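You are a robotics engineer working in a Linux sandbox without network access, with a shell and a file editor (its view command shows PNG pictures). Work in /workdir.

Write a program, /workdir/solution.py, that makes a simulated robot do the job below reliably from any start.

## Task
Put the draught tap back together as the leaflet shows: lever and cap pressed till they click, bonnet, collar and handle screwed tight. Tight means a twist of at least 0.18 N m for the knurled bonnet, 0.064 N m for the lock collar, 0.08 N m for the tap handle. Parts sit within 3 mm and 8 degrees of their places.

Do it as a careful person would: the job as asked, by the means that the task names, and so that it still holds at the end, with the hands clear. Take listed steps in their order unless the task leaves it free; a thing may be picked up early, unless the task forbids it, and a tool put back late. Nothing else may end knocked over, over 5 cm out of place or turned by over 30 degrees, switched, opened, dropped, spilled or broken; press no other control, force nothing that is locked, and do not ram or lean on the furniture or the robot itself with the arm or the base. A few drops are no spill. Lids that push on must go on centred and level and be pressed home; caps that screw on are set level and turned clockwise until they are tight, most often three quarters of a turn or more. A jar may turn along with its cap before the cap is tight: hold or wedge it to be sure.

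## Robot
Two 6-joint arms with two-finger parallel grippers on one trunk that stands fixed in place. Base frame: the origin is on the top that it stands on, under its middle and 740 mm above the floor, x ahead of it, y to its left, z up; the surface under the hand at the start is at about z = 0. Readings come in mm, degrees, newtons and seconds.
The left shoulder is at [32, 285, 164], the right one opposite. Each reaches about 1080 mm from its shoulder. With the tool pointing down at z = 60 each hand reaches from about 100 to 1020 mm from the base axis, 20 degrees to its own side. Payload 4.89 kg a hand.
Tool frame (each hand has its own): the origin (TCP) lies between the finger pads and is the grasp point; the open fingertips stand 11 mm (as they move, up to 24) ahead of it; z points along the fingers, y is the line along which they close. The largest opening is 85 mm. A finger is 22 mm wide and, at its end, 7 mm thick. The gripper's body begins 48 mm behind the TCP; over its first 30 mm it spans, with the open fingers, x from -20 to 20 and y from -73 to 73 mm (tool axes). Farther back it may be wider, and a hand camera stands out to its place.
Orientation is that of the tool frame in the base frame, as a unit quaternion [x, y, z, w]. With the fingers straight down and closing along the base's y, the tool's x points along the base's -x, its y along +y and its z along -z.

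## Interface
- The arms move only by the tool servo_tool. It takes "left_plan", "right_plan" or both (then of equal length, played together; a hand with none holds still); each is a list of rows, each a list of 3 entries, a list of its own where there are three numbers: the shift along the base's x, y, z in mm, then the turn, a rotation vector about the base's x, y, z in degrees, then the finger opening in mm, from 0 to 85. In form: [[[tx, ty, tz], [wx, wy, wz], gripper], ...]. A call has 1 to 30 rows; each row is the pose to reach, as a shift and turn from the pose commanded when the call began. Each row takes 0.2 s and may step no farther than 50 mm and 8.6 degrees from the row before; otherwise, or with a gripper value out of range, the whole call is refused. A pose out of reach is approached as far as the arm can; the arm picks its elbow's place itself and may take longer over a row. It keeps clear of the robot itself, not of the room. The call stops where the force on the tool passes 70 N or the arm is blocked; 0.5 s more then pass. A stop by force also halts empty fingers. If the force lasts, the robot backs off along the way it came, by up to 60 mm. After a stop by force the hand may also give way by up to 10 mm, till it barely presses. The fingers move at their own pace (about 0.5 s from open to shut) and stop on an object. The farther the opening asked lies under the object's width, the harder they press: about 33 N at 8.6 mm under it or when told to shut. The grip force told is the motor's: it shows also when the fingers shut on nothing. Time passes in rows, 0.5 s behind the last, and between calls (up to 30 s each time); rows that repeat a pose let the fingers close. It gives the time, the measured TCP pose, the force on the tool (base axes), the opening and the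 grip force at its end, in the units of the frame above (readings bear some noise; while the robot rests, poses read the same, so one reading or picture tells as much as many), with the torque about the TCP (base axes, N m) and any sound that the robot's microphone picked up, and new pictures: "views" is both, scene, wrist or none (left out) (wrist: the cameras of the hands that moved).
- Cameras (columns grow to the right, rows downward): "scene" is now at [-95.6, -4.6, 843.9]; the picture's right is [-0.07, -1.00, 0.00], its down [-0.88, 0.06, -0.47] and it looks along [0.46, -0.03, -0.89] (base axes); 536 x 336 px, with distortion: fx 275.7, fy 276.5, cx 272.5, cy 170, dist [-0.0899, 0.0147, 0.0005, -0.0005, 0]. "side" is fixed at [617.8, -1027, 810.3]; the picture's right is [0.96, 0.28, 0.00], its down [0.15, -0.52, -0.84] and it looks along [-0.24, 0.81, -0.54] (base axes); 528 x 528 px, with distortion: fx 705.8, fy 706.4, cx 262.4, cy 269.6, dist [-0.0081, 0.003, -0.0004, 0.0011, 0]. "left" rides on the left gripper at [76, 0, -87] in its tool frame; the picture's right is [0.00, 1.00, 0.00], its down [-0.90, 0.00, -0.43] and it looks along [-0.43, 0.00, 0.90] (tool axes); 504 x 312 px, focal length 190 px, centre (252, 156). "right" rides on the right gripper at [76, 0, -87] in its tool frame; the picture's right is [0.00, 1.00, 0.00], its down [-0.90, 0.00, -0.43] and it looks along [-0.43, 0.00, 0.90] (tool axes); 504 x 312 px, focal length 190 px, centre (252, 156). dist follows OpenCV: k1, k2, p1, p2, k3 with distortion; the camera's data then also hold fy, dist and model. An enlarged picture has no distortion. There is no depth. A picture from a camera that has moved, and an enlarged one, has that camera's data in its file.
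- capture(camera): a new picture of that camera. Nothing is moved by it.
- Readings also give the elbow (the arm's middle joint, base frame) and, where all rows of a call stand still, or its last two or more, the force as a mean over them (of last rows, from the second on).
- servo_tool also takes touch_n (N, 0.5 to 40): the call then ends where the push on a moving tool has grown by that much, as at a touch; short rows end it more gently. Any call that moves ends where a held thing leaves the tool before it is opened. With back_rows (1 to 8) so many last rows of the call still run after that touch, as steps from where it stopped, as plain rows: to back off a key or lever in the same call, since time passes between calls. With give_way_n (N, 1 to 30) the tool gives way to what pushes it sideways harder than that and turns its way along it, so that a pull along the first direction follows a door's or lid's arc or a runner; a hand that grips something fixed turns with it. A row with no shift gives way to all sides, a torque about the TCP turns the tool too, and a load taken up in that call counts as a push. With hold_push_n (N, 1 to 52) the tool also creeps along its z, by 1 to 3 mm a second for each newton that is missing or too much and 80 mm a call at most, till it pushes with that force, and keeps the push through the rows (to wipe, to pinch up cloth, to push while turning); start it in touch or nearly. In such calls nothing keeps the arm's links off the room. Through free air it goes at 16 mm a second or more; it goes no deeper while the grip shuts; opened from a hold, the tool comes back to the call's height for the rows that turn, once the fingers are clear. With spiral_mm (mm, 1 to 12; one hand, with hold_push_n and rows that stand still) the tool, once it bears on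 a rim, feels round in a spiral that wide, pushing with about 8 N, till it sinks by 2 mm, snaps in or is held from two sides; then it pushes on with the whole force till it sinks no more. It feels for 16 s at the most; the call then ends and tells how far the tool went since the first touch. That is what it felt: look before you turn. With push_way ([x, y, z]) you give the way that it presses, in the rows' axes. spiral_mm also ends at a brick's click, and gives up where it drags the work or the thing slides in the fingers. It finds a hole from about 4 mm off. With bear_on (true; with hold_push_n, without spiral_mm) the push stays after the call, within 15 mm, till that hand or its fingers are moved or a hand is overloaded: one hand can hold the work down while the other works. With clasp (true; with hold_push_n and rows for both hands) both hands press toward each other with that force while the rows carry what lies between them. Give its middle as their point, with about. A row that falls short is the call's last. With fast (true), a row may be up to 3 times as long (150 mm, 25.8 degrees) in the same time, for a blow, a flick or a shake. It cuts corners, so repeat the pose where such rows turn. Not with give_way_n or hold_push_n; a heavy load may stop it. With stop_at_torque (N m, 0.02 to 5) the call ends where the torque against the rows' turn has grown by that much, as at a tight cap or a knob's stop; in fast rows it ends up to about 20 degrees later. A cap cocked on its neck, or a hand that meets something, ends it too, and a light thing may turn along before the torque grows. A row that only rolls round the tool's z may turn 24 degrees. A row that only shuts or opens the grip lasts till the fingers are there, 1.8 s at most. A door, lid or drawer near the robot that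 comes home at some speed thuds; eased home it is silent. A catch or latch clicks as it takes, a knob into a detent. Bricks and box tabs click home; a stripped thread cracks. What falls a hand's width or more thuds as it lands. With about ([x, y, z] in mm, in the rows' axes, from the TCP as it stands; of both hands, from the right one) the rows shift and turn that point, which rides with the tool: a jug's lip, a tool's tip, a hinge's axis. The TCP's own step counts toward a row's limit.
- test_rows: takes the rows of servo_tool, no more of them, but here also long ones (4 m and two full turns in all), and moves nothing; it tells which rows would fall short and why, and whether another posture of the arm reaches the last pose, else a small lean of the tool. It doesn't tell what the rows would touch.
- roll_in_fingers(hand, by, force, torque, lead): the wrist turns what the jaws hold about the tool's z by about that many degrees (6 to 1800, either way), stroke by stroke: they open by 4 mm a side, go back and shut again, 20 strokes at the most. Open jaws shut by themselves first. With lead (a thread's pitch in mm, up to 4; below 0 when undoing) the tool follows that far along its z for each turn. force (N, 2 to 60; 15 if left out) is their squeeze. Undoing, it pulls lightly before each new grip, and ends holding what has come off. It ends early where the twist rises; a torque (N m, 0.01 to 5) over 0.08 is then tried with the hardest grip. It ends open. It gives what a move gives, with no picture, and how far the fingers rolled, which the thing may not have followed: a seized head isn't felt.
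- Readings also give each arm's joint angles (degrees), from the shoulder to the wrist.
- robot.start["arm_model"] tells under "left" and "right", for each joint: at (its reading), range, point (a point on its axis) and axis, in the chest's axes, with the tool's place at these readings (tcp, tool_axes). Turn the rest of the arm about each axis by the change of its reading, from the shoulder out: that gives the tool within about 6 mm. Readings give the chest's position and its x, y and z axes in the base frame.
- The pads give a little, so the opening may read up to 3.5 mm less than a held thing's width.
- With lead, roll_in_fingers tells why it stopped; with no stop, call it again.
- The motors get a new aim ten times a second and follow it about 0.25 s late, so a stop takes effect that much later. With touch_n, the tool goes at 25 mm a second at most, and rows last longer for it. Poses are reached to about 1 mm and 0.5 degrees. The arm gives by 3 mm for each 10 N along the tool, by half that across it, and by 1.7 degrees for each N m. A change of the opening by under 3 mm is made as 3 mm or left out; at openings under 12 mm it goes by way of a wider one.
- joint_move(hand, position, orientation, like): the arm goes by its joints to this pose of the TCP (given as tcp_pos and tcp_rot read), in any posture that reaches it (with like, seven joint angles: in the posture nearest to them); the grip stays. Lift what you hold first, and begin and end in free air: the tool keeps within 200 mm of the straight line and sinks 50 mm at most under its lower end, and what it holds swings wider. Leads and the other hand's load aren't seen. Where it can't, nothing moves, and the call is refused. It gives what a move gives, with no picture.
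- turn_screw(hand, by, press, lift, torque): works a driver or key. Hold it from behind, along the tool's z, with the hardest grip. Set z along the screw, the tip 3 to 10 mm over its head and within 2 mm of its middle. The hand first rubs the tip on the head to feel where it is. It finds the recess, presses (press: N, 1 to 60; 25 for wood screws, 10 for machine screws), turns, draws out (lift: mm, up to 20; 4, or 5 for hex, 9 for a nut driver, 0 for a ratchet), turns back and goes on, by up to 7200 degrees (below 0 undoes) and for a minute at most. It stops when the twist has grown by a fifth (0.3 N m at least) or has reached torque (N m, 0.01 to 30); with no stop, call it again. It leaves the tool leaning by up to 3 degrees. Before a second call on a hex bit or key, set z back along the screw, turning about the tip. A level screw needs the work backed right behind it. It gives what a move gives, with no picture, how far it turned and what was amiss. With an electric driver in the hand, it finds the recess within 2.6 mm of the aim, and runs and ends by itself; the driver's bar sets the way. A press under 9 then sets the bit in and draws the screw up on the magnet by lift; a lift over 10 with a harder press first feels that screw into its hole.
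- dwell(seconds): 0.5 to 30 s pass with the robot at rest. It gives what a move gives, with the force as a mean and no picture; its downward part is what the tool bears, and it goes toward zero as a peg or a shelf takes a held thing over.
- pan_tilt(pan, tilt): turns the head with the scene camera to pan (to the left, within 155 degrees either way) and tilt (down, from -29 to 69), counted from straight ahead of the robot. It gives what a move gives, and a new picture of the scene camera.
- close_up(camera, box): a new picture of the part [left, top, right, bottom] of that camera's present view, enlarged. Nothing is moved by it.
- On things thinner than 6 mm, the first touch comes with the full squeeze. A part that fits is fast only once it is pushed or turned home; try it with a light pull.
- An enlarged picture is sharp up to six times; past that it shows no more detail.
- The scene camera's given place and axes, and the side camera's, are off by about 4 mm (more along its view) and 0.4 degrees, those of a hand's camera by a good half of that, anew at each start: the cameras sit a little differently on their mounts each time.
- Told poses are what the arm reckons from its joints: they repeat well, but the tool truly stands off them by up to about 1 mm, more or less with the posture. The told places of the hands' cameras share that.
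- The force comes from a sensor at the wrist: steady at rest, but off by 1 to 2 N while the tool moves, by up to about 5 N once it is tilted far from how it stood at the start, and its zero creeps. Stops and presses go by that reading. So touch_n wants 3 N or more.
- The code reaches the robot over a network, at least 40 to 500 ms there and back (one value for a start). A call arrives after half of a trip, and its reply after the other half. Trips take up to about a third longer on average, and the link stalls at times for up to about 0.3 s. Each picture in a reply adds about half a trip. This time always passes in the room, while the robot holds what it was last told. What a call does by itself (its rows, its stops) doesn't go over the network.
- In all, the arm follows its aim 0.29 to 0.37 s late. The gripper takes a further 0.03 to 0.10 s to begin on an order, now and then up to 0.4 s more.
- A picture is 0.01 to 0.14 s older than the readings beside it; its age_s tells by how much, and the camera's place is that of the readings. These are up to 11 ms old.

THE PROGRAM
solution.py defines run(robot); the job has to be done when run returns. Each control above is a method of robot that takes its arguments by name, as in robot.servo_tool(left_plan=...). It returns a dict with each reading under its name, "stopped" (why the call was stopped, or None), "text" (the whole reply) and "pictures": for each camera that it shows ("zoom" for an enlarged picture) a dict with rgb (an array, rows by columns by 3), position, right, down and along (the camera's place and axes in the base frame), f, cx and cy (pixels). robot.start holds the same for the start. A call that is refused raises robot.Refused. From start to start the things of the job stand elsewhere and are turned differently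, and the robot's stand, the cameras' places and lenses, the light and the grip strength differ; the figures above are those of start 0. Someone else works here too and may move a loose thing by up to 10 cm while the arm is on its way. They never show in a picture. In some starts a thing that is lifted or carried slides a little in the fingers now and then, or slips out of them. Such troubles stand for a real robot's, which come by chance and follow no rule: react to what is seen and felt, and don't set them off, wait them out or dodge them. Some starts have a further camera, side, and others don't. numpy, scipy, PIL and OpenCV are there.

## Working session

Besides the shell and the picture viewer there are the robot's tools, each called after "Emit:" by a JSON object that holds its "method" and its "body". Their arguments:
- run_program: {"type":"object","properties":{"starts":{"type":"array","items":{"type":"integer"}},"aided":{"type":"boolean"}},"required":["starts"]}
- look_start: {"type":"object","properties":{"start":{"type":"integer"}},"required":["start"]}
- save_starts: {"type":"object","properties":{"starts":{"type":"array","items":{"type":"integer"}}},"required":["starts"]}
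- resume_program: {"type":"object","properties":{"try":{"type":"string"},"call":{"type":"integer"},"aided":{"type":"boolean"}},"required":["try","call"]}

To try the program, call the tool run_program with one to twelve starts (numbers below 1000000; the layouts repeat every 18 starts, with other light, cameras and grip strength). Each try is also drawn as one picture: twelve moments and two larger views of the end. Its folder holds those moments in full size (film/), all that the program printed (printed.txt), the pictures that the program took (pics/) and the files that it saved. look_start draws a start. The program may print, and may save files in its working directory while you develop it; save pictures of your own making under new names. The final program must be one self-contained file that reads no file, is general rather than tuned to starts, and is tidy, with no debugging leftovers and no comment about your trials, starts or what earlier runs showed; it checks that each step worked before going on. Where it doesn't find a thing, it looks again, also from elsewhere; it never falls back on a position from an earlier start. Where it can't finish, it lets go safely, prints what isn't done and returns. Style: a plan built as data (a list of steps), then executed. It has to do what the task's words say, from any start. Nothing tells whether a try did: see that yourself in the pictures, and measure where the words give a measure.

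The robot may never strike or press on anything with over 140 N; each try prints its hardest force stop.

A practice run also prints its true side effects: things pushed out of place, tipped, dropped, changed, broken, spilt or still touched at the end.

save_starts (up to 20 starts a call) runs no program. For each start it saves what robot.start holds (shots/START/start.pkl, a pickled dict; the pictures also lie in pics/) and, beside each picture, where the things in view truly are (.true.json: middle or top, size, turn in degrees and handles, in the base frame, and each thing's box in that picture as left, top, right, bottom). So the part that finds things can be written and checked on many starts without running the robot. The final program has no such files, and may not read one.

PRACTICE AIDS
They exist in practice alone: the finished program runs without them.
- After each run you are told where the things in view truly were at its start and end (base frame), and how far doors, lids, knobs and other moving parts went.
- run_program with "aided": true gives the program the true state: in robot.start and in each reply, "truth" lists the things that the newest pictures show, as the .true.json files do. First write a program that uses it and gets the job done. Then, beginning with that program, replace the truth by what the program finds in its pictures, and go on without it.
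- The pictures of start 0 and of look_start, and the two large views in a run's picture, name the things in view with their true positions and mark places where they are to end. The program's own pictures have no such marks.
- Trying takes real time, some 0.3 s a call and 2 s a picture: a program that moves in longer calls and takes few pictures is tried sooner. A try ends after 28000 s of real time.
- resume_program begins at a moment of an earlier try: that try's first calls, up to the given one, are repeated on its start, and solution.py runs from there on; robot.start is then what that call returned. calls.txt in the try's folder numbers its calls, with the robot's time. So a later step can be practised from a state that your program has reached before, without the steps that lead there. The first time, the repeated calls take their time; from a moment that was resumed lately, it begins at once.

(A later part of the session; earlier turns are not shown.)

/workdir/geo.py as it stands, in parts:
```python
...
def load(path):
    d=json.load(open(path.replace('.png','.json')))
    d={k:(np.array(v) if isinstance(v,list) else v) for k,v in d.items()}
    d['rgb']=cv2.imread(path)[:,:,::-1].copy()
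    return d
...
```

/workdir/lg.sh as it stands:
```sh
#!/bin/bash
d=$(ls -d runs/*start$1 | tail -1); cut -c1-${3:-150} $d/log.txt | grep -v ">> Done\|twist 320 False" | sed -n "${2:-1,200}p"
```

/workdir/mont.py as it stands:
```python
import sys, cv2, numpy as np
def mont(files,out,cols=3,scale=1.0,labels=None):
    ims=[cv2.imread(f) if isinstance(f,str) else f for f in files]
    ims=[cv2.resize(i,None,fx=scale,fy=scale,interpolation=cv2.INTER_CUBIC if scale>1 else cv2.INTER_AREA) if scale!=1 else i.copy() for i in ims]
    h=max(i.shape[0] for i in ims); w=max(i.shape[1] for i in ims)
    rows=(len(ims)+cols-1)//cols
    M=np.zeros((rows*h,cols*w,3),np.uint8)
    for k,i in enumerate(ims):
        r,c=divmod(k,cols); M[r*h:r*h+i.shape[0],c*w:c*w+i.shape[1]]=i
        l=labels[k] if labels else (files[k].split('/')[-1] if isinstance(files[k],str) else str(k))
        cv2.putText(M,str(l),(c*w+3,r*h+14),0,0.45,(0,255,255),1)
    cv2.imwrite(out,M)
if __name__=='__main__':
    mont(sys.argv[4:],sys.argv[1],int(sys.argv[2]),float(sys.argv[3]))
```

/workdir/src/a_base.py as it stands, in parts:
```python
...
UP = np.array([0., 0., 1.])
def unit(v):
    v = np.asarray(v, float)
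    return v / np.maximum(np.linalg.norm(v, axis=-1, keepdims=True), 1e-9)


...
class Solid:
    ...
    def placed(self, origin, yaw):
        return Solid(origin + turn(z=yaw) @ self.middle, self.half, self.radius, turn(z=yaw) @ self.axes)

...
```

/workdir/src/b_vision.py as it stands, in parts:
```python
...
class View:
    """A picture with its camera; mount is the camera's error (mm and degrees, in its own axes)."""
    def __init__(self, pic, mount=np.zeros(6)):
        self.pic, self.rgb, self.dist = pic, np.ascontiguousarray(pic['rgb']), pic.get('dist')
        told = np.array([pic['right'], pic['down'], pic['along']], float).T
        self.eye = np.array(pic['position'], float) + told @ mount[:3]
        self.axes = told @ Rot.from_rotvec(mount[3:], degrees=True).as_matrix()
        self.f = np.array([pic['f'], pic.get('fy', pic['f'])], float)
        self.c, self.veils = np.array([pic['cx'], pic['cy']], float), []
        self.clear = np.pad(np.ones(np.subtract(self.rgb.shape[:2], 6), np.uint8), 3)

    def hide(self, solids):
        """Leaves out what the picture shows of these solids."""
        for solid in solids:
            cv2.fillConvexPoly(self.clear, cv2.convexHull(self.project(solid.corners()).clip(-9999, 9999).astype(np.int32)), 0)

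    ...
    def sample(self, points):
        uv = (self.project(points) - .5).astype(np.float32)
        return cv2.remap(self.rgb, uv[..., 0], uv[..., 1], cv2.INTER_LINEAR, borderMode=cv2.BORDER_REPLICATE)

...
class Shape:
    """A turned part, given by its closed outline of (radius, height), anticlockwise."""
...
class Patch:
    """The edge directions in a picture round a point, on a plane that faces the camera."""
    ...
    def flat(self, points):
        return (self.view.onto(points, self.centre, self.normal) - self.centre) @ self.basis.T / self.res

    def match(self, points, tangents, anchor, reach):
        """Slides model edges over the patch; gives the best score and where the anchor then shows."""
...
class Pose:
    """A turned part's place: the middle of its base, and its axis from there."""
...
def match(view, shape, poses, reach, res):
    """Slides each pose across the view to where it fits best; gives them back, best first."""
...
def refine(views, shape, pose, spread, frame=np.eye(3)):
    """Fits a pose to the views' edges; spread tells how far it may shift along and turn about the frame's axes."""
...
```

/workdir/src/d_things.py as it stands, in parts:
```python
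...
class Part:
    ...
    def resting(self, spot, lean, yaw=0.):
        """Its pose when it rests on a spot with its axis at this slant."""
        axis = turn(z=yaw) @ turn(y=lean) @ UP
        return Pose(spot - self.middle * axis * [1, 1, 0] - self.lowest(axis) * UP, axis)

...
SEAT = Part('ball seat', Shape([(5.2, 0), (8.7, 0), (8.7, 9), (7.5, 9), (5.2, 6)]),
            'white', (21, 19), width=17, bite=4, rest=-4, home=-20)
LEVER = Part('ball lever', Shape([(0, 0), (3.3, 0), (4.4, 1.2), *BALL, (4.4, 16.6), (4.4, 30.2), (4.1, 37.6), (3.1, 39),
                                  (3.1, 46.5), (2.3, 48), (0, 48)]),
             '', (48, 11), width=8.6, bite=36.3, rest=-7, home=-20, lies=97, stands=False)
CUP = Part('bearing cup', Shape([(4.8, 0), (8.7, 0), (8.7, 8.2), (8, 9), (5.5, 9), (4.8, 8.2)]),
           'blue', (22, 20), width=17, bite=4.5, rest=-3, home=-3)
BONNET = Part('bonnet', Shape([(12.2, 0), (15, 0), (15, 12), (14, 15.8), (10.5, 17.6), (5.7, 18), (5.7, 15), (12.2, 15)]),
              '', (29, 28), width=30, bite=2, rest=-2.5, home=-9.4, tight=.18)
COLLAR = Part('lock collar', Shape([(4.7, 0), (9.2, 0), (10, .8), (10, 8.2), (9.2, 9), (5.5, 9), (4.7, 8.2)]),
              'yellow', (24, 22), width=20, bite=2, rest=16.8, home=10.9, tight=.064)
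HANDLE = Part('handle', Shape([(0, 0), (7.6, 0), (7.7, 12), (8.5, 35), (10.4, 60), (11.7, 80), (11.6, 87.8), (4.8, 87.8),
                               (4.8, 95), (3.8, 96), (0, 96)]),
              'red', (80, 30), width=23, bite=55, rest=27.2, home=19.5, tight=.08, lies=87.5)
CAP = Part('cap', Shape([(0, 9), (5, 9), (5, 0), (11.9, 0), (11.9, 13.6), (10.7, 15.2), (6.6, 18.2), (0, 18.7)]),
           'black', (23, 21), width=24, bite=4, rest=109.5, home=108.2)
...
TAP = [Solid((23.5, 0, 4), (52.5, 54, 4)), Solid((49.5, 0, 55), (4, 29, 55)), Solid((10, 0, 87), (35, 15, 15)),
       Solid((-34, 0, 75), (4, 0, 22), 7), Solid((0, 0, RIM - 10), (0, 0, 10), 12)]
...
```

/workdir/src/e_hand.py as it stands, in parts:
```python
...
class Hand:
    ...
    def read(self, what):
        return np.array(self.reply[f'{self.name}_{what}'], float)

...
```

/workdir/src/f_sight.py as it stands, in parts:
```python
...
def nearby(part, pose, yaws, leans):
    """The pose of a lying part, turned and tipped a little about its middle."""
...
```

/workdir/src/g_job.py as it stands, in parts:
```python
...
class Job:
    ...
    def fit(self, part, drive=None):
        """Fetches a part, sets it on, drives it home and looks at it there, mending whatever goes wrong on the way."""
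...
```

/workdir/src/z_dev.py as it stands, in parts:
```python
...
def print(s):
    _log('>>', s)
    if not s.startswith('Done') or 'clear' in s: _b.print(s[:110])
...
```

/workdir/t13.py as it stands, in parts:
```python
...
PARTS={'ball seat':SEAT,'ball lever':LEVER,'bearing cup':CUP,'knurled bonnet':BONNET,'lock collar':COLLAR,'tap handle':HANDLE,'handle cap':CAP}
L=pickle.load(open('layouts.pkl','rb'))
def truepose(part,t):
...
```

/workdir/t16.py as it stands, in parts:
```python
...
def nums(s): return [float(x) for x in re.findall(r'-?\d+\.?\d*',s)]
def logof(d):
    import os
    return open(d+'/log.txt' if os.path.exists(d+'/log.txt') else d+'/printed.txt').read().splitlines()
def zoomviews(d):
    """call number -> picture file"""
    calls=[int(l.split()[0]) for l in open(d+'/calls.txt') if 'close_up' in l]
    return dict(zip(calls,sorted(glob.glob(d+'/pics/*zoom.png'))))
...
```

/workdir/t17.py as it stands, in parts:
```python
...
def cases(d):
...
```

```bash
cd /workdir && echo 42; ./lg.sh 42 | grep -B2 -A3 "bonnet:" ; echo 46; ./lg.sh 46 12,24;  echo 47; ./lg.sh 47 4,52 | grep -v ">>"; echo 50; ./lg.sh 50 12,22; echo 41;  ./lg.sh 41 | grep -B3 -A4 "no hand"
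```

```text
42
[156 t256] pick_out bonnet [ -31.86 -538.65   -1.2 ] 28 mid [ -33.96 -546.35   14.14] slant 89.4 yaw -90 score 0.28
[159 t260] pin_down mid [ -42.91 -551.27   13.49] slant 100.6 yaw -90 score 0.34
[164 t269] >> bonnet: the fingers did not close on the bonnet; looking again
[167 t272] pick_out bonnet [ -33.96 -546.35   -1.2 ] 28 mid [ -37.95 -547.29   15.55] slant 89.6 yaw -90 score 0.36
[171 t282] pin_down None
[171 t282] >> bonnet: the bonnet is no longer as it was seen; looking again
[175 t292] pick_out bonnet [ -37.95 -547.29   -1.2 ] 28 mid [ -53.86 -545.58   13.86] slant 92.7 yaw 90 score 0.37
[178 t296] pin_down mid [ -45.36 -544.33   14.4 ] slant 90.0 yaw 90 score 0.25
[183 t304] >> bonnet: the fingers did not close on the bonnet; looking again
[186 t307] pick_out bonnet [ -53.86 -545.58   -1.2 ] 28 mid [ -52.26 -547.29   15.45] slant 89.2 yaw -90 score 0.36
[187 t307]    ! test_rows right hand would fall short: row 3, 4 (row 3: joint 1 at its end (1 is at the shoulder); short by 4.0 mm and 7.0 degrees; an
[188 t307]    ! test_rows right hand would fall short: row 3, 4 (row 3: joint 1 at its end (1 is at the shoulder); short by 4.0 mm and 7.0 degrees; an
--
[190 t307]    ! test_rows right hand would fall short: row 3, 4 (row 3: joint 1 at its end (1 is at the shoulder); short by 3.0 mm and 7.0 degrees; an
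[193 t312] pin_down mid [ -44.19 -550.88   13.5 ] slant 101.4 yaw -90 score 0.30
[198 t321] >> bonnet: the fingers did not close on the bonnet; looking again
[205 t335] pick_out bonnet [266.91 173.52  -1.2 ] 28 mid [269.34 173.58   6.92] slant 2.3 yaw 28 score 0.49
[208 t338] pin_down mid [269.95 173.78   8.4 ] slant 0.0 yaw -97 score 0.54
[212 t346] took left yaw 75 lean -0 [-0.03 -0.   25.5 ] F [ 0.1  0.4 -0.5] Tz 0.01 w 29.9 gf 23.8
46
[78 t135] on_tap 0.81 true (array([275., 120., 104.]), 0, 11.0) score 0.58 off [ 0.09 -0.29] slant 0.0
[81 t139] pick_out ball lever [357.82  10.89  -0.5 ] 28 mid [356.8    7.94   4.97] slant 97.1 yaw -117 score 0.43
[84 t144] pin_down mid [356.75   7.96   5.4 ] slant 97.0 yaw -117 score 0.43
[89 t153] >> ball lever: the fingers did not close on the ball lever; looking again
[92 t155] pick_out ball lever [356.8    7.94  -0.5 ] 28 mid [356.96   7.64   4.85] slant 96.9 yaw -117 score 0.42
[96 t165] pin_down mid [357.02   7.41   6.05] slant 97.0 yaw -117 score 0.43
[101 t174] >> ball lever: the fingers did not close on the ball lever; looking again
[104 t179] pick_out ball lever [356.96   7.64  -0.5 ] 28 mid [357.38   7.15   4.74] slant 96.8 yaw -119 score 0.49
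[107 t185] pin_down mid [357.55   7.07   5.04] slant 97.0 yaw -118 score 0.41
[112 t194] >> ball lever: the fingers did not close on the ball lever; looking again
[115 t199] pick_out ball lever [357.38   7.15  -0.5 ] 28 mid [357.94   7.11   4.6 ] slant 96.8 yaw -120 score 0.45
[119 t210] pin_down mid [358.12   7.     5.06] slant 97.0 yaw -120 score 0.44
[124 t220] >> ball lever: the fingers did not close on the ball lever; looking again
47
[58 t80] pick_out ball seat [ 313.35 -131.54    8.9 ] 62 mid [ 334.65 -193.56   18.36] slant 89.6 yaw -7 score 0.26
[62 t90] pin_down mid [ 338.63 -188.08   18.2 ] slant 90.0 yaw -9 score 0.36
[71 t103] pick_out ball seat [ 334.65 -193.56    8.9 ] 28 mid [ 335.09 -194.91   18.54] slant 90.2 yaw -6 score 0.61
[77 t115] pin_down mid [ 337.7  -188.93   18.75] slant 98.1 yaw -6 score 0.63
[86 t128] pick_out ball seat [ 335.09 -194.91    8.9 ] 28 mid [ 334.83 -194.88   18.6 ] slant 90.4 yaw -6 score 0.59
[92 t140] pin_down mid [ 338.62 -189.05   18.2 ] slant 90.0 yaw -6 score 0.34
[101 t153] pick_out ball seat [ 334.83 -194.88    8.9 ] 28 mid [ 335.05 -195.02   18.33] slant 90.2 yaw -6 score 0.60
[107 t164] pin_down mid [ 338.46 -188.43   18.2 ] slant 90.0 yaw -7 score 0.37
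[116 t178] pick_out ball seat [ 335.05 -195.02    8.9 ] 28 mid [ 335.03 -195.13   18.38] slant 90.4 yaw -6 score 0.60
[120 t185] pin_down mid [ 337.99 -188.73   18.78] slant 98.7 yaw -6 score 0.45
[129 t198] pick_out ball seat [ 335.03 -195.13    8.9 ] 28 mid [ 334.75 -194.88   19.01] slant 90.5 yaw -6 score 0.59
[135 t210] pin_down mid [ 338.44 -188.75   18.2 ] slant 90.0 yaw -6 score 0.36
[144 t223] pick_out ball seat [ 334.75 -194.88    8.9 ] 28 mid [ 334.83 -194.8    18.72] slant 90.3 yaw -6 score 0.60
[150 t235] pin_down mid [ 338.32 -188.73   18.2 ] slant 90.0 yaw -7 score 0.35
[159 t249] pick_out ball seat [ 334.83 -194.8     8.9 ] 28 mid [ 334.92 -195.     18.19] slant 90.4 yaw -6 score 0.59
[165 t260] pin_down mid [ 338.41 -188.87   18.2 ] slant 90.0 yaw -8 score 0.34
[173 t272] scan [ 335.05 -195.02   18.33] 8
[178 t279] scan [385.35  70.46   0.  ] 8
[181 t284] pick_out ball seat [298.85  70.46   6.9 ] 62 None
[188 t291] survey {'leaflet': (array([493.35, 106.46]), np.float64(5.0)), 'tap': (array([275.35,  70.46]), np.float64(0.0)), 'board': (array([ 313.35,
[191 t295] scan [170. 290.   0.] 8
[194 t298] pick_out ball seat [222.3  291.54  -1.1 ] 28 mid [222.91 290.71   5.56] slant 1.1 yaw -163 score 0.79
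[197 t302] pin_down mid [223.16 290.56   4.01] slant 0.0 yaw 158 score 0.65
[201 t308] took left yaw -30 lean 15 [-7.18 -0.   26.23] F [-0.7 -0.1  0.6] Tz -0.01 w 16.6 gf 35.9
[206 t317] put down [140.4  80.3  56.8]
[209 t322] pick_out ball seat [140.3   80.31  -1.1 ] 28 mid [139.85  80.49   5.71] slant 0.9 yaw -93 score 0.79
[212 t324] pin_down mid [139.87  81.2    4.01] slant 0.0 yaw -103 score 0.65
[216 t330] took left yaw 75 lean -0 [-0.29  0.   28.5 ] F [-0.1  0.1  1.3] Tz -0.01 w 17.3 gf 36.0
[219 t332] in_fingers shift [-0.   -0.   -0.62] lean 0.0 score 0.45
[219 t332]    true-est [ 1.15 -0.17  0.02] tilt 1
[220 t335]   push 4 False h -1.38  F [ 0.1 -0.1  1.1] Tz 0.03 w 17.3 gf 35.9
[221 t337]   push 3.5 True h -3.38  F [-0.1  0.3  1.7] Tz 0.02 w 17.3 gf 35.9
[221 t337] set on -3.38 (rest -4.0) off [ 0.34 -0.04] F [-0.1  0.3  1.7] Tz 0.02 w 17.3 gf 35.9
[226 t341] on_tap 1.84 true (array([275.,  70., 104.]), 0, 24.0) score 0.62 off [-0.03  0.21] slant 0.0
[229 t345] pick_out ball lever [365.78  19.52  -1.1 ] 28 mid [365.08  22.45   5.47] slant 96.9 yaw 96 score 0.47
[232 t348] pick_out ball lever [365.08  22.45  -1.1 ] 28 mid [365.11  22.58   5.68] slant 96.8 yaw 96 score 0.46
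[235 t350] pick_out ball lever [365.11  22.58  -1.1 ] 28 mid [364.96  22.46   5.55] slant 96.9 yaw 96 score 0.47
[238 t353] pick_out ball lever [364.96  22.46  -1.1 ] 28 mid [364.94  22.77   5.51] slant 97.0 yaw 96 score 0.45
50
[74 t121] on_tap 1.28 true (array([325., -30., 104.]), 0, 134.0) score 0.67 off [ 0.36 -0.25] slant 0.2
[77 t125] pick_out ball lever [ 325.32 -247.71    9.5 ] 62 None
[80 t130] scan [435.32 -29.71   0.  ] 5
[83 t134] pick_out ball lever [348.82 -29.71   7.5 ] 62 None
[91 t146] survey {'leaflet': (array([497.32,  -3.71]), np.float64(-3.0)), 'tap': (array([325.32, -29.71]), np.float64(0.0)), 'board': (array([ 325.32,
[94 t153] scan [170. 290.   0.] 5
[99 t162] scan [ 170. -290.    0.] 5
[102 t166] scan [120.   0.   0.] 5
[108 t178] scan [ 20. 150.   0.] 6
[108 t178] scan [115.95 381.76   9.  ] 6
[115 t192] scan [  20. -150.    0.] 7
41
[85 t127] pick_out ball lever [ 436.87 -135.13    9.4 ] 62 None
[88 t132] scan [434.87  20.87   0.  ] 7
[91 t135] pick_out ball lever [348.37  20.87   7.4 ] 62 mid [393.14  50.41  14.93] slant 96.9 yaw -88 score 0.31
[91 t135] >> ball lever: no hand can get at the ball lever; looking again
[94 t140] pick_out ball lever [393.14  50.41   7.4 ] 28 None
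[97 t143] pick_out ball lever [393.14  50.41   7.4 ] 28 None
[100 t147] scan [393.14  50.41  14.93] 8
[107 t153] survey {'leaflet': (array([502.87, -17.13]), np.float64(1.0)), 'tap': (array([324.87,  20.87]), np.float64(0.0)), 'board': (array([ 436.87,
```

```bash
cd /workdir && python - <<'E'
from mont import mont
import glob
g=lambda s,n:glob.glob(f'runs/033_start{s}/o{n:02d}_*')[0]
mont([g(43,4),g(48,4),g(49,4),g(47,1),g(47,3),g(50,5),g(46,5),g(46,6),g(46,8),g(41,6)],'v/a.png',5,1.2)
E
grep -n "" runs/033_start46/calls.txt | sed -n 84,90p; ls runs/033_start46/film
```

```text
84:84 143.9 s close_up
85:85 145.8 s servo_tool
86:86 148.6 s servo_tool
87:87 150.0 s servo_tool
88:88 151.4 s servo_tool
89:89 152.8 s servo_tool
90:90 153.3 s test_rows
00_0s.png
01_23s.png
02_41s.png
03_66s.png
04_89s.png
05_109s.png
06_139s.png
07_167s.png
08_213s.png
09_259s.png
10_308s.png
11_354s.png
```

View /workdir/v/a.png

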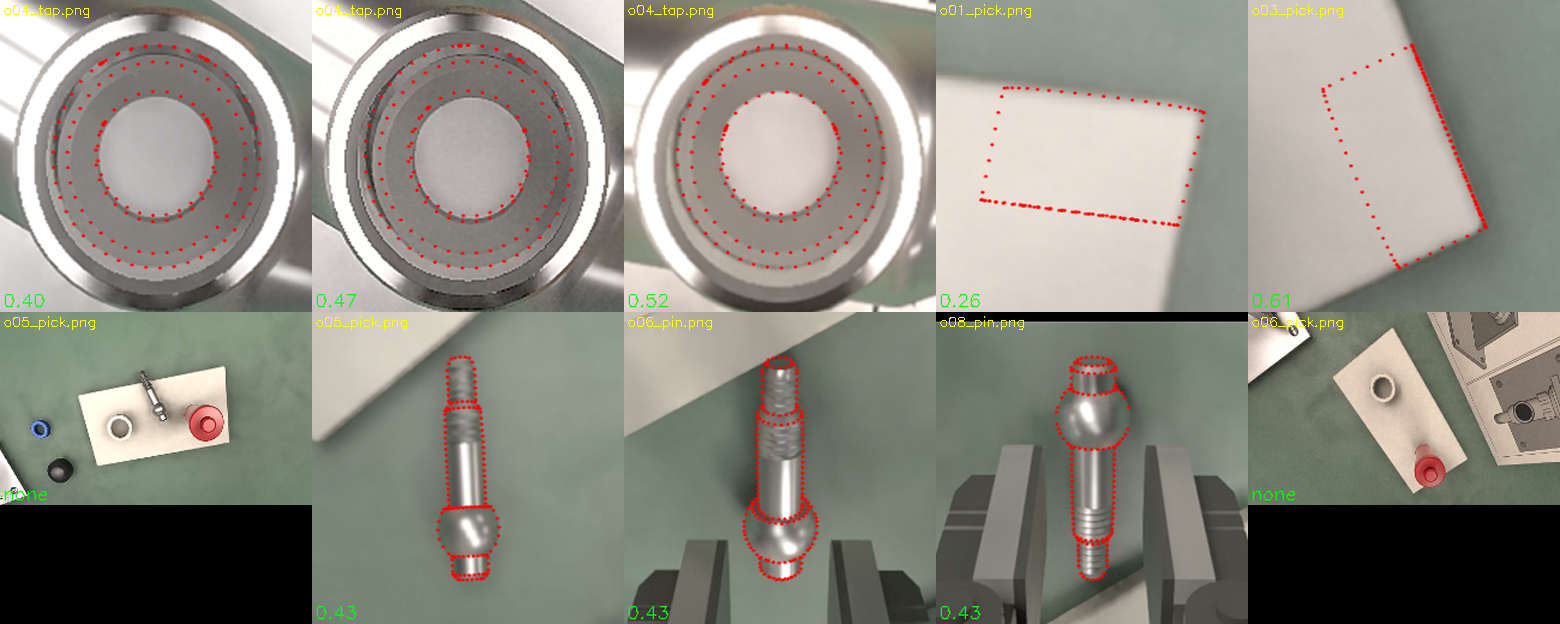

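```bash
cd /workdir && cat > t21.py <<'E'
exec(open('t17.py').read().split("if __name__=='__main__':\n    ims=[]")[0])
import pickle
def run_info(d):
    L=logof(d); M={l.split()[3]:np.array(nums(l.split('mount')[1])) for l in L if ' neck ' in l and 'mount' in l}
    N={l.split()[3]:np.array(nums(l.split('mount')[0].split(l.split()[3])[1])) for l in L if ' neck ' in l and 'mount' in l}
    return L,M,N
if __name__=='__main__':
  for d in sorted(glob.glob('runs/03[23]*')):
    L,M,N=run_info(d); z=zoomviews(d); hand=None
    for l in L:
        if ' took ' in l: hand=l.split()[3]
        if ' on_tap ' in l:
            v=View(load(z[int(nums(l)[0])]),M[hand]); out=[]
            for lat in (.15,1):
                out.append(' '.join('%.1f:%.2f'%((f:=refine([v],SEAT.shape,Pose(N[hand]+UP*(-20+dz),UP),(lat,lat,2,.3,.3,.3))).base[2]-N[hand][2]+20,f.score) for dz in (0,3,6,9,12)))
            out.append(' '.join('%.2f'%match(v,SEAT.shape,[Pose(N[hand]+UP*(-20+dz),UP)],1,.1)[0].score for dz in range(-3,16,3)))
            print(d[5:8],d[-2:],' | '.join(out)); break
E
python t21.py
```

```text
032 37 0.2:0.59 2.1:0.48 6.7:0.40 8.5:0.38 14.6:0.39 | 0.4:0.60 3.3:0.48 7.9:0.40 8.8:0.40 15.7:0.38 | 0.47 0.52 0.50 0.42 0.39 0.39 0.42
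032 39 1.4:0.66 2.2:0.65 2.5:0.64 13.4:0.44 13.7:0.45 | 1.6:0.66 2.4:0.65 2.7:0.64 13.8:0.44 14.0:0.45 | 0.44 0.55 0.54 0.47 0.42 0.37 0.37
032 40 2.9:0.55 3.1:0.55 3.4:0.54 14.0:0.37 14.3:0.37 | 3.0:0.55 3.2:0.55 3.5:0.54 14.2:0.37 14.6:0.37 | 0.40 0.48 0.53 0.49 0.43 0.35 0.36
032 45 1.0:0.63 1.3:0.63 1.5:0.63 11.6:0.41 13.6:0.42 | 1.0:0.63 1.4:0.63 1.5:0.63 11.3:0.41 13.6:0.42 | 0.50 0.58 0.54 0.44 0.41 0.39 0.37
033 37 0.4:0.60 0.7:0.60 5.7:0.44 7.3:0.43 15.0:0.39 | 0.4:0.60 0.8:0.60 5.8:0.44 7.5:0.43 15.3:0.39 | 0.47 0.53 0.50 0.43 0.41 0.39 0.40
033 41 0.2:0.65 0.5:0.65 2.9:0.54 10.2:0.41 12.5:0.44 | 0.3:0.65 0.7:0.65 3.1:0.53 10.3:0.41 12.6:0.44 | 0.52 0.59 0.52 0.47 0.43 0.39 0.40
033 42 1.0:0.57 1.9:0.54 4.4:0.37 10.9:0.28 14.7:0.32 | 1.0:0.57 1.9:0.55 4.6:0.38 10.7:0.29 14.9:0.33 | 0.43 0.52 0.49 0.40 0.34 0.36 0.37
033 43 6.6:0.35 6.8:0.36 7.1:0.38 7.3:0.40 15.8:0.33 | 6.0:0.33 6.7:0.36 7.3:0.39 7.5:0.41 16.2:0.34 | 0.44 0.51 0.49 0.36 0.35 0.36 0.36
033 44 1.4:0.52 2.0:0.52 6.7:0.39 10.2:0.34 17.7:0.40 | 1.6:0.52 2.3:0.51 6.9:0.40 10.6:0.33 17.8:0.40 | 0.38 0.44 0.44 0.39 0.37 0.37 0.35
033 46 0.5:0.58 3.4:0.45 5.0:0.46 11.8:0.34 15.5:0.42 | 0.7:0.58 3.7:0.45 5.2:0.46 12.3:0.34 16.0:0.42 | 0.46 0.52 0.49 0.46 0.45 0.38 0.37
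033 47 1.8:0.62 2.2:0.61 2.3:0.61 10.9:0.41 11.6:0.41 | 1.7:0.62 2.0:0.62 2.1:0.61 10.7:0.41 11.5:0.41 | 0.39 0.50 0.49 0.38 0.36 0.35 0.33
033 48 6.6:0.46 6.3:0.44 7.2:0.46 8.6:0.42 14.3:0.42 | 6.6:0.46 6.6:0.44 7.1:0.45 8.6:0.43 14.4:0.42 | 0.48 0.53 0.47 0.37 0.39 0.36 0.35
033 49 3.2:0.51 3.4:0.51 3.7:0.50 12.2:0.32 15.0:0.38 | 3.3:0.52 3.5:0.51 3.9:0.51 12.6:0.32 15.3:0.38 | 0.45 0.48 0.48 0.49 0.43 0.37 0.37
033 50 1.2:0.67 2.1:0.64 3.5:0.54 11.4:0.40 14.4:0.40 | 1.3:0.67 2.1:0.64 3.6:0.54 11.7:0.41 14.6:0.40 | 0.44 0.59 0.55 0.46 0.40 0.37 0.36
033 51 1.0:0.54 2.1:0.50 5.8:0.36 14.4:0.36 14.6:0.35 | 1.1:0.54 2.5:0.49 6.0:0.36 14.9:0.37 15.1:0.37 | 0.47 0.51 0.48 0.43 0.39 0.37 0.35
033 52 1.5:0.65 1.8:0.65 1.9:0.65 13.2:0.44 13.3:0.43 | 1.4:0.65 1.6:0.65 1.7:0.65 13.5:0.45 13.6:0.44 | 0.47 0.59 0.57 0.45 0.41 0.40 0.41
```

```bash
cd /workdir && cat > t22.py <<'E'
exec(open('t21.py').read().split("if __name__=='__main__':\n  for d")[0])
ORDER=[SEAT,LEVER,CUP,BONNET,COLLAR,HANDLE,CAP]
def best(v,part,neck):
    fits=[refine([v], part.shape, Pose(neck+UP*(part.home+dz), UP), (.15, .15, 2, .3, .3, .3)) for dz in np.arange(-2, 9, 1.5)]
    f=max(fits,key=lambda f:f.score); return f"{f.base[2]-neck[2]-part.home:.1f}:{f.score:.2f}"
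for d in sorted(glob.glob('runs/03[23]*')):
    L,M,N=run_info(d); z=zoomviews(d); hand=None; k=0; out=[]
    c=sorted(z); v=View(load(z[c[4]]),M['left'])
    out.append('empty %.2f'%match(v,SEAT.shape,[Pose(N['left']-UP*20,UP)],1,.1)[0].score)
    for l in L:
        if ' took ' in l: hand=l.split()[3]
        if ' on_tap ' in l:
            v=View(load(z[int(nums(l)[0])]),M[hand]); k+=1
            if 1<k<7: out.append(f"{best(v,ORDER[k-1],N[hand])} ({best(v,ORDER[k],N[hand])})")
    print(d[5:8],d[-2:],' | '.join(out))
E
python t22.py
```

```text
032 37 empty 0.39
032 39 empty 0.40 | -0.7:0.54 (1.5:0.32) | -0.1:0.49 (-2.4:0.21) | -0.2:0.61 (-2.0:0.27) | -0.4:0.73 (-3.6:0.06) | -1.4:0.46 (-0.9:0.19)
032 40 empty 0.39 | -0.8:0.52 (-1.9:0.25) | -1.3:0.47 (-1.6:0.21) | -0.8:0.56 (1.3:0.20) | -0.6:0.65 (4.1:0.04) | -2.0:0.43 (-0.9:0.18)
032 45 empty 0.41 | -0.4:0.52 (-1.5:0.31) | -0.2:0.53 (-2.1:0.23) | -1.0:0.57 (-2.2:0.23) | -0.8:0.65 (-2.2:0.05) | -1.0:0.49 (-1.7:0.22)
033 37 empty 0.37 | -0.6:0.41 (-1.7:0.25) | 1.1:0.42 (-1.9:0.19) | -1.3:0.61 (-1.9:0.26) | -0.8:0.72 (-2.9:0.05) | -1.4:0.45 (-1.2:0.15)
033 41 empty 0.39 | -0.5:0.51 (-0.5:0.33) | -1.1:0.51 (4.0:0.23) | -0.8:0.59 (1.3:0.23) | -0.8:0.68 (-2.4:0.05) | -0.7:0.54 (-2.3:0.20)
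033 42 empty 0.40 | -0.7:0.48 (-1.7:0.27) | 1.1:0.33 (2.3:0.21) | -0.9:0.58 (-2.1:0.21) | -0.7:0.67 (7.2:0.05) | -0.7:0.48 (0.9:0.19)
033 43 empty 0.43
033 44 empty 0.42 | -0.1:0.46 (6.9:0.27) | -1.1:0.48 (-0.3:0.24) | -0.8:0.53 (-2.1:0.22) | -0.7:0.58 (-2.1:0.07) | -1.4:0.44 (-0.8:0.20)
033 46 empty 0.40
033 47 empty 0.41
033 48 empty 0.31
033 49 empty 0.39 | 12.5:0.23 (8.4:0.34) | -1.6:0.22 (7.6:0.17) | -2.5:0.17 (-1.9:0.14) | -2.0:0.17 (-2.2:0.04) | -3.5:0.05 (-2.0:0.00)
033 50 empty 0.41
033 51 empty 0.42 | -0.1:0.48 (-0.5:0.28) | -0.1:0.53 (-2.2:0.25) | -1.0:0.56 (-2.2:0.21) | -1.0:0.66 (-2.1:0.05) | -1.9:0.37 (-1.8:0.20)
033 52 empty 0.43 | -0.2:0.54 (-1.8:0.35) | 0.7:0.50 (-2.5:0.23) | -0.9:0.60 (-2.1:0.22) | -0.2:0.73 (-3.4:0.05) | 0.3:0.47 (-2.1:0.19)
```

```bash
cd /workdir && ./lg.sh 49 4,22; cat > t23.py <<'E'
exec(open('t21.py').read().split("if __name__=='__main__':\n  for d")[0])
HOLE=Shape([(0,0),(5.2,0),(5.2,6),(0,6)])
ims=[]
for d in sorted(glob.glob('runs/03[23]*')):
    L,M,N=run_info(d); z=zoomviews(d); c=sorted(z); e=View(load(z[c[4]]),M['left'])
    for l in L:
        if ' took ' in l: hand=l.split()[3]
        if ' on_tap ' in l: v=View(load(z[int(nums(l)[0])]),M[hand]); break
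    print(d[5:8],d[-2:],'empty %.2f'%match(e,HOLE,[Pose(N['left']-UP*20,UP)],1,.1)[0].score,' '.join('%.2f'%match(v,HOLE,[Pose(N[hand]+UP*(dz-20),UP)],1,.1)[0].score for dz in (0,4,8,12,16)))
    t=np.arange(-14,14,.1); 
    if len(ims)<10: ims+=[w.sample(N[h]+np.stack([*np.meshgrid(t,t),0*np.meshgrid(t,t)[0]],-1))[:,:,::-1] for w,h in ((e,'left'),(v,hand))]
cv2.imwrite('v/a.png',np.vstack([np.hstack(ims[0::2]),np.hstack(ims[1::2])]))
E
python t23.py
```

```text
[63 t97] pick_out ball seat [274.59 151.92  -0.5 ] 28 mid [273.57 150.9    6.54] slant 0.2 yaw -81 score 0.67
[66 t100] pin_down mid [273.45 150.99   4.44] slant 0.0 yaw -86 score 0.63
[70 t106] took left yaw 105 lean 0 [ 0.04  0.   27.96] F [-1.   0.8 -0.2] Tz 0.00 w 16.8 gf 29.8
[73 t109] in_fingers shift [ 0.  -0.  -0.1] lean 0.0 score 0.41
[73 t109]    true-est [ 0.04 -0.21  0.04] tilt 0
[74 t112]   push 4 False h -0.96  F [-0.2  0.7  0.7] Tz 0.02 w 16.8 gf 30.0
[75 t114]   push 3.5 True h -3.46  F [-0.8  0.3  1.2] Tz 0.02 w 16.8 gf 30.0
[75 t114] set on -3.46 (rest -4.0) off [ 0.12 -0.08] F [-0.8  0.3  1.2] Tz 0.02 w 16.8 gf 30.0
[80 t119] on_tap 3.12 true (array([275., -30., 104.]), 0, -63.0) score 0.52 off [ 0.25 -0.24] slant 0.2
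[89 t130] on_tap 1.94 true (array([275., -30., 104.]), 0, -63.0) score 0.56 off [-0.08 -0.  ] slant 0.0
[95 t142] pick_out ball lever [154.4 -95.6  -0.5] 28 mid [150.26 -98.11   4.78] slant 96.8 yaw -158 score 0.33
[98 t147] pin_down mid [150.43 -98.23   5.65] slant 97.0 yaw -158 score 0.35
[102 t154] took right yaw 22 lean 97 [-29.99  -0.    16.51] F [ 0.5  0.6 -0.1] Tz -0.01 w 8.4 gf 29.3
[107 t166] put down [145.2 -82.7  54.7]
[110 t170] pick_out ball lever [139.92 -79.54  -0.5 ] 28 mid [139.91 -79.2    4.45] slant 96.4 yaw -30 score 0.30
[115 t182] pin_down mid [140.98 -79.6    4.88] slant 97.0 yaw -30 score 0.37
[119 t189] took right yaw -30 lean -45 [17.15  0.   47.82] F [1.9 1.  0.5] Tz 0.25 w 8.4 gf 30.0
[122 t193] in_fingers shift [ 1.34 -0.    1.35] lean 0.0 score 0.32
[122 t193]    true-est [ 0.2  -0.05 -1.4 ] tilt 2
032 37 empty 0.11 0.74 0.65 0.53 0.46 0.39
032 39 empty 0.09 0.71 0.65 0.51 0.44 0.35
032 40 empty 0.10 0.62 0.59 0.47 0.43 0.36
032 45 empty 0.16 0.62 0.60 0.48 0.41 0.36
033 37 empty 0.07 0.72 0.65 0.52 0.46 0.37
033 41 empty 0.13 0.66 0.60 0.49 0.44 0.38
033 42 empty 0.16 0.69 0.64 0.52 0.46 0.40
033 43 empty 0.18 0.72 0.67 0.53 0.49 0.44
033 44 empty 0.15 0.65 0.62 0.48 0.45 0.40
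033 46 empty 0.14 0.64 0.62 0.51 0.46 0.41
033 47 empty 0.16 0.72 0.68 0.53 0.47 0.37
033 48 empty 0.10 0.73 0.69 0.55 0.50 0.45
033 49 empty 0.13 0.67 0.65 0.53 0.49 0.44
033 50 empty 0.15 0.67 0.61 0.48 0.41 0.32
033 51 empty 0.19 0.61 0.57 0.48 0.42 0.38
033 52 empty 0.09 0.67 0.60 0.46 0.39 0.31
```

View /workdir/v/a.png

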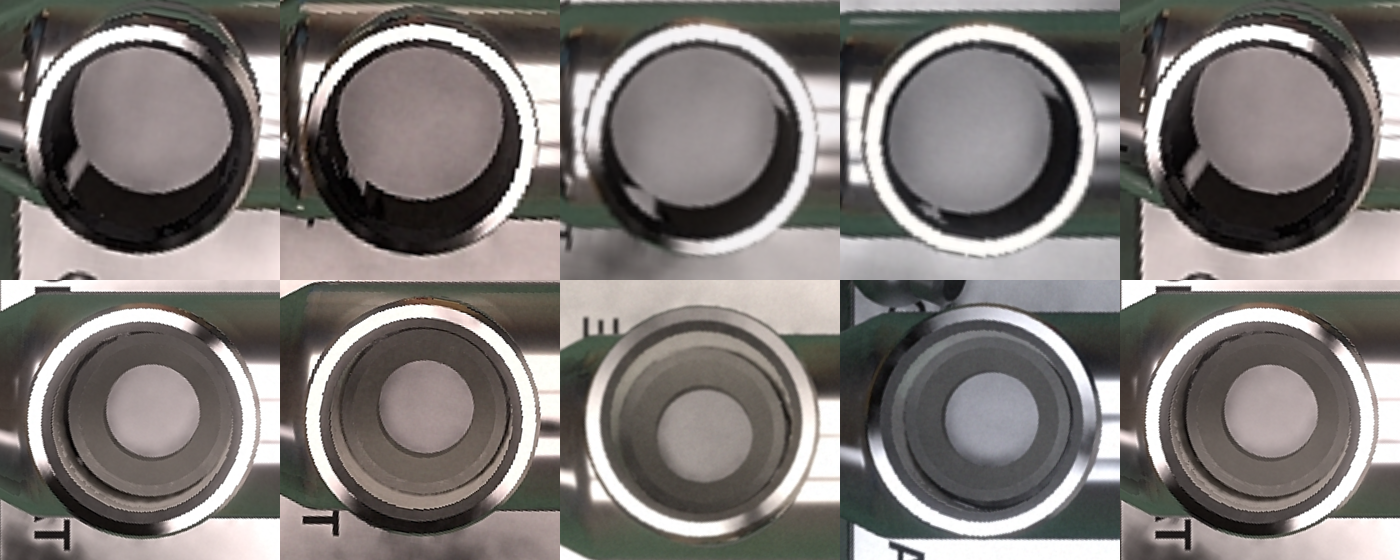

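```bash
cd /workdir && cat > t24.py <<'E'
exec(open('t21.py').read().split("if __name__=='__main__':\n  for d")[0])
C=[]
TRUE={37:(362,-132),50:(344,-251),45:(293,-61)}
for d in sorted(glob.glob('runs/03[123]*')):
    L,M,N=run_info(d); n=0; s=int(d[-2:]); last=None
    for f,v,part,spot,reach,res in cases(d):
        if part is not LEVER: continue
        n+=1
        if n>7 and d[5:8]!='033' or n>14: break
        if last is not None and np.linalg.norm(spot-last)<3 and res!='None': continue
        last=spot
        v.hide([x.placed(N['right']*[1,1,0],0) for x in TAP[1:]])
        at=None
        if s in TRUE and np.abs(spot[:2]-TRUE[s]).max()<reach and (n<5 or s==45): at=np.array(TRUE[s])
        elif res!='None' and spot[2]<4 and float(res[-4:])>.28: at=np.array(nums(res)[:2])
        C.append((d[5:8]+d[-3:],v,spot,reach,at))
print(len(C))
class Shiny(Shape):
    K=(0,)
    def edges(self,base,axis,eye,gap=.6):
        P,T=super().edges(base,axis,eye,gap)
        out=P-base-np.outer((P-base)@axis,axis)
        return np.vstack([P-k*out for k in self.K]),np.tile(T,(len(self.K),1))
sh=Shiny(LEVER.shape.p)
for K in ((0,),(.1,),(0,.15),(0,.2,.4),(.05,.2,.45,.7),(.1,.4,.75)):
    sh.K=K; T=[];F=[]
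    for name,v,spot,reach,at in C:
        lying=[LEVER.resting(spot,97,yaw) for yaw in range(0,360,9)]
        c=[match(v,sh,nearby(LEVER,r,(-4,-2,0,2,4),(0,16,-16)),3,.25)[0] for r in match(v,sh,lying,reach,.7)[:3]]
        t=[p.score for p in c if at is not None and np.linalg.norm(p.at(24)[:2]-at)<4]; f=[p.score for p in c if at is None or np.linalg.norm(p.at(24)[:2]-at)>=4]
        if at is not None: T.append(max(t,default=0))
        if f and at is None: F.append(max(f))
        if at is not None and f and max(f)>max(t,default=0): print('   wrong',name,spot,max(f),t)
    print(K,'\n  T',np.sort(T)[:14],'\n  F',np.sort(F)[-14:],flush=True)
E
python t24.py
```

```text
60
   wrong 032t45 [348.31 -30.04   7.5 ] 0.2459522783756256 []
   wrong 033t52 [181.35   1.23  -0.3 ] 0.3198888897895813 []
(0,) 
  T [0.   0.   0.26 0.28 0.29 0.3  0.31 0.32 0.32 0.32 0.32 0.32 0.35 0.35] 
  F [0.23 0.23 0.24 0.24 0.24 0.24 0.25 0.26 0.26 0.27 0.28 0.29 0.31 0.36]
   wrong 032t45 [348.31 -30.04   7.5 ] 0.2438938468694687 []
   wrong 033t52 [181.35   1.23  -0.3 ] 0.2879411280155182 []
(0.1,) 
  T [0.   0.   0.25 0.27 0.27 0.27 0.28 0.28 0.3  0.31 0.31 0.31 0.32 0.32] 
  F [0.22 0.23 0.23 0.24 0.24 0.25 0.26 0.26 0.26 0.27 0.28 0.28 0.32 0.34]
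   wrong 032t45 [348.31 -30.04   7.5 ] 0.23688901960849762 []
   wrong 033t52 [181.35   1.23  -0.3 ] 0.2563312351703644 []
(0, 0.15) 
  T [0.   0.   0.23 0.25 0.26 0.27 0.27 0.27 0.28 0.29 0.29 0.3  0.3  0.31] 
  F [0.21 0.22 0.22 0.22 0.23 0.24 0.24 0.24 0.25 0.26 0.27 0.28 0.31 0.34]
   wrong 032t45 [348.31 -30.04   7.5 ] 0.2019708752632141 []
   wrong 033t52 [181.35   1.23  -0.3 ] 0.2662407159805298 []
(0, 0.2, 0.4) 
  T [0.   0.   0.22 0.22 0.24 0.24 0.25 0.26 0.26 0.26 0.27 0.27 0.27 0.27] 
  F [0.18 0.19 0.19 0.2  0.2  0.23 0.23 0.23 0.23 0.24 0.26 0.27 0.3  0.31]
   wrong 032t45 [348.31 -30.04   7.5 ] 0.1979800909757614 []
   wrong 033t47 [365.08  22.45  -1.1 ] 0.19677886366844177 []
   wrong 033t52 [181.35   1.23  -0.3 ] 0.277544766664505 []
(0.05, 0.2, 0.45, 0.7) 
  T [0.   0.   0.   0.23 0.23 0.23 0.24 0.24 0.26 0.27 0.27 0.27 0.28 0.28] 
  F [0.16 0.18 0.18 0.18 0.2  0.21 0.21 0.22 0.23 0.23 0.26 0.26 0.26 0.3 ]
   wrong 032t45 [348.31 -30.04   7.5 ] 0.20412957668304443 []
   wrong 033t47 [365.08  22.45  -1.1 ] 0.2024860978126526 []
   wrong 033t52 [181.35   1.23  -0.3 ] 0.29548200964927673 []
(0.1, 0.4, 0.75) 
  T [0.   0.   0.   0.22 0.22 0.22 0.23 0.25 0.25 0.26 0.28 0.28 0.28 0.29] 
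  F [0.16 0.16 0.17 0.18 0.19 0.2  0.22 0.22 0.23 0.23 0.25 0.25 0.26 0.31]
```

```bash
cd /workdir && cat > t25.py <<'E'
exec(open('t21.py').read().split("if __name__=='__main__':\n  for d")[0])
LAY=pickle.load(open('layouts.pkl','rb'))
def lever_cases(pattern='runs/03[123]*'):
  C=[]
  for d in sorted(glob.glob(pattern)):
    L,M,N=run_info(d); z=zoomviews(d); s=int(d.split('start')[1]); at=np.array(LAY[s%18][1]['ball lever']['centre'][:2]); last=None; n=0; on=False
    for l in L:
        if 'pick_out ball lever' in l: on=True
        if on and ' took ' in l: at=None
        if on and 'put down' in l: at='next'
        m=re.match(r'\[(\d+) t\d+\] pick_out ball lever \[(.*?)\] (\d+) (.*)',l)
        if not m: continue
        spot,reach=np.array(nums(m[2])),int(m[3])
        if isinstance(at,str): at=np.array(nums(m[4])[:2])
        if last is not None and np.linalg.norm(spot-last)<3 or n>9: continue
        last=spot; n+=1
        pic=load(z[max(k for k in z if k<=int(m[1]))]); v=View(pic,M['left' if pic['position'][1]>0 else 'right'])
        v.hide([x.placed(N['right']*[1,1,0],0) for x in TAP[1:]])
        C.append((d[5:8]+d[-3:],v,spot,reach,at if at is not None and np.abs(spot[:2]-at).max()<reach and reach==28 or at is not None and np.linalg.norm(spot[:2]-at)<45 else None))
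  return C
def busy(view,shape,pose):
    mid=pose.at(24); p=Patch(view,mid,36,.25); mag=np.hypot(*p.field)
    P,_=shape.edges(pose.base,pose.axis,view.eye); uv=p.flat(P)+p.n
    side=unit(np.cross(pose.axis,view.eye-mid)); ring=np.vstack([pose.at(shape.p[:,1:])+side*shape.p[:,:1],(pose.at(shape.p[:,1:])-side*shape.p[:,:1])[::-1]])
    m=np.zeros(mag.shape,np.uint8); cv2.fillPoly(m,[(p.flat(ring)+p.n).astype(np.int32)],1)
    k=lambda r:cv2.getStructuringElement(cv2.MORPH_ELLIPSE,(int(8*r)+1,)*2)
    inner=cv2.erode(m,k(.7))>0; outer=(cv2.dilate(m,k(5))-cv2.dilate(m,k(1.5)))>0
    return mag[inner].mean(),mag[outer].mean()
if __name__=='__main__':
  for name,v,spot,reach,at in lever_cases():
    lying=[LEVER.resting(spot,97,yaw) for yaw in range(0,360,9)]
    c=[match(v,LEVER.shape,nearby(LEVER,r,(-4,-2,0,2,4),(0,16,-16)),3,.25)[0] for r in match(v,LEVER.shape,lying,reach,.7)[:3]]
    p=max(c,key=lambda p:p.score); fit=refine([v],LEVER.shape,p,(2,2,4,1,1,3))
    ok='-' if at is None else 'TRUE' if np.linalg.norm(p.at(24)[:2]-at)<5 else 'MISSED'
    print(name,spot[2].round(),reach,ok,'%.2f %.2f'%(p.score,fit.score),'in %.2f out %.2f'%busy(v,LEVER.shape,p))
E
python t25.py | sort -k4,4 -k5,5 | pr -2 -t -w 130
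```

```text
031t37 0.0 28 - 0.13 0.10 in 0.34 out 0.25			 033t50 10.0 62 TRUE 0.26 0.17 in 0.66 out 0.31
031t37 0.0 28 - 0.16 0.13 in 0.37 out 0.23			 033t44 -0.0 28 TRUE 0.28 0.36 in 0.57 out 0.21
032t37 8.0 28 - 0.18 0.15 in 0.17 out 0.22			 033t49 -0.0 28 TRUE 0.29 0.31 in 0.53 out 0.17
033t41 -1.0 28 - 0.18 0.21 in 0.43 out 0.39			 033t44 -0.0 28 TRUE 0.30 0.35 in 0.56 out 0.20
033t47 -1.0 28 - 0.18 0.13 in 0.38 out 0.26			 033t37 0.0 28 TRUE 0.31 0.42 in 0.52 out 0.14
033t47 -1.0 28 - 0.18 0.18 in 0.32 out 0.28			 031t20 -0.0 28 TRUE 0.32 0.41 in 0.55 out 0.18
031t37 0.0 28 - 0.19 0.14 in 0.30 out 0.29			 031t20 -0.0 28 TRUE 0.32 0.41 in 0.56 out 0.17
032t37 0.0 28 - 0.19 0.14 in 0.41 out 0.33			 032t40 -0.0 28 TRUE 0.32 0.41 in 0.55 out 0.20
033t37 0.0 28 - 0.19 0.17 in 0.40 out 0.33			 033t49 -0.0 28 TRUE 0.32 0.34 in 0.54 out 0.16
032t37 8.0 28 - 0.20 0.13 in 0.24 out 0.19			 033t51 -0.0 28 TRUE 0.32 0.44 in 0.54 out 0.18
031t37 0.0 28 - 0.22 0.17 in 0.41 out 0.46			 031t37 10.0 28 TRUE 0.35 0.26 in 0.60 out 0.26
031t37 0.0 28 - 0.22 0.17 in 0.42 out 0.45			 033t42 -1.0 28 TRUE 0.35 0.38 in 0.57 out 0.18
032t37 8.0 62 - 0.22 0.09 in 0.23 out 0.15			 033t37 0.0 28 TRUE 0.36 0.37 in 0.57 out 0.17
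032t45 8.0 28 - 0.22 0.12 in 0.24 out 0.26			 031t37 0.0 28 TRUE 0.37 0.39 in 0.58 out 0.16
031t37 8.0 62 - 0.23 0.07 in 0.22 out 0.15			 032t39 -0.0 28 TRUE 0.37 0.49 in 0.59 out 0.20
032t37 8.0 28 - 0.23 0.15 in 0.52 out 0.26			 033t42 -1.0 28 TRUE 0.37 0.43 in 0.57 out 0.17
032t37 8.0 28 - 0.23 0.18 in 0.30 out 0.12			 033t46 -0.0 28 TRUE 0.37 0.46 in 0.60 out 0.19
033t41 7.0 28 - 0.23 0.16 in 0.26 out 0.23			 033t46 -0.0 28 TRUE 0.37 0.48 in 0.60 out 0.19
032t37 8.0 28 - 0.24 0.25 in 0.31 out 0.28			 031t39 -0.0 28 TRUE 0.38 0.48 in 0.60 out 0.20
032t45 10.0 62 - 0.24 0.14 in 0.20 out 0.25			 031t39 -0.0 28 TRUE 0.38 0.49 in 0.59 out 0.20
033t46 8.0 62 - 0.24 0.11 in 0.35 out 0.23			 032t45 -0.0 28 TRUE 0.38 0.47 in 0.57 out 0.18
033t47 7.0 62 - 0.24 0.11 in 0.23 out 0.15			 033t51 -0.0 28 TRUE 0.38 0.47 in 0.55 out 0.20
032t45 8.0 28 - 0.25 0.15 in 0.24 out 0.20			 031t37 10.0 62 TRUE 0.39 0.24 in 0.66 out 0.29
032t45 8.0 62 - 0.25 0.10 in 0.24 out 0.33			 032t37 10.0 62 TRUE 0.39 0.22 in 0.66 out 0.27
032t37 8.0 28 - 0.26 0.23 in 0.35 out 0.42			 032t45 -0.0 28 TRUE 0.39 0.43 in 0.54 out 0.24
031t37 10.0 62 - 0.27 0.17 in 0.30 out 0.36			 033t37 10.0 62 TRUE 0.39 0.26 in 0.67 out 0.27
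033t50 8.0 62 - 0.27 0.18 in 0.30 out 0.30			 033t41 -1.0 28 TRUE 0.39 0.43 in 0.58 out 0.23
032t37 8.0 28 - 0.28 0.14 in 0.30 out 0.34			 031t36 -0.0 28 TRUE 0.40 0.50 in 0.56 out 0.18
033t41 9.0 62 - 0.28 0.19 in 0.37 out 0.34			 032t39 -0.0 28 TRUE 0.40 0.49 in 0.57 out 0.20
033t46 10.0 62 - 0.29 0.15 in 0.36 out 0.33			 033t47 -1.0 28 TRUE 0.42 0.49 in 0.56 out 0.13
033t47 9.0 62 - 0.31 0.17 in 0.37 out 0.31			 033t47 -1.0 28 TRUE 0.44 0.51 in 0.57 out 0.13
033t41 7.0 62 - 0.36 0.24 in 0.34 out 0.23			 031t36 -0.0 28 TRUE 0.47 0.57 in 0.57 out 0.22
033t52 -0.0 28 MISSED 0.32 0.53 in 0.62 out 0.17
```

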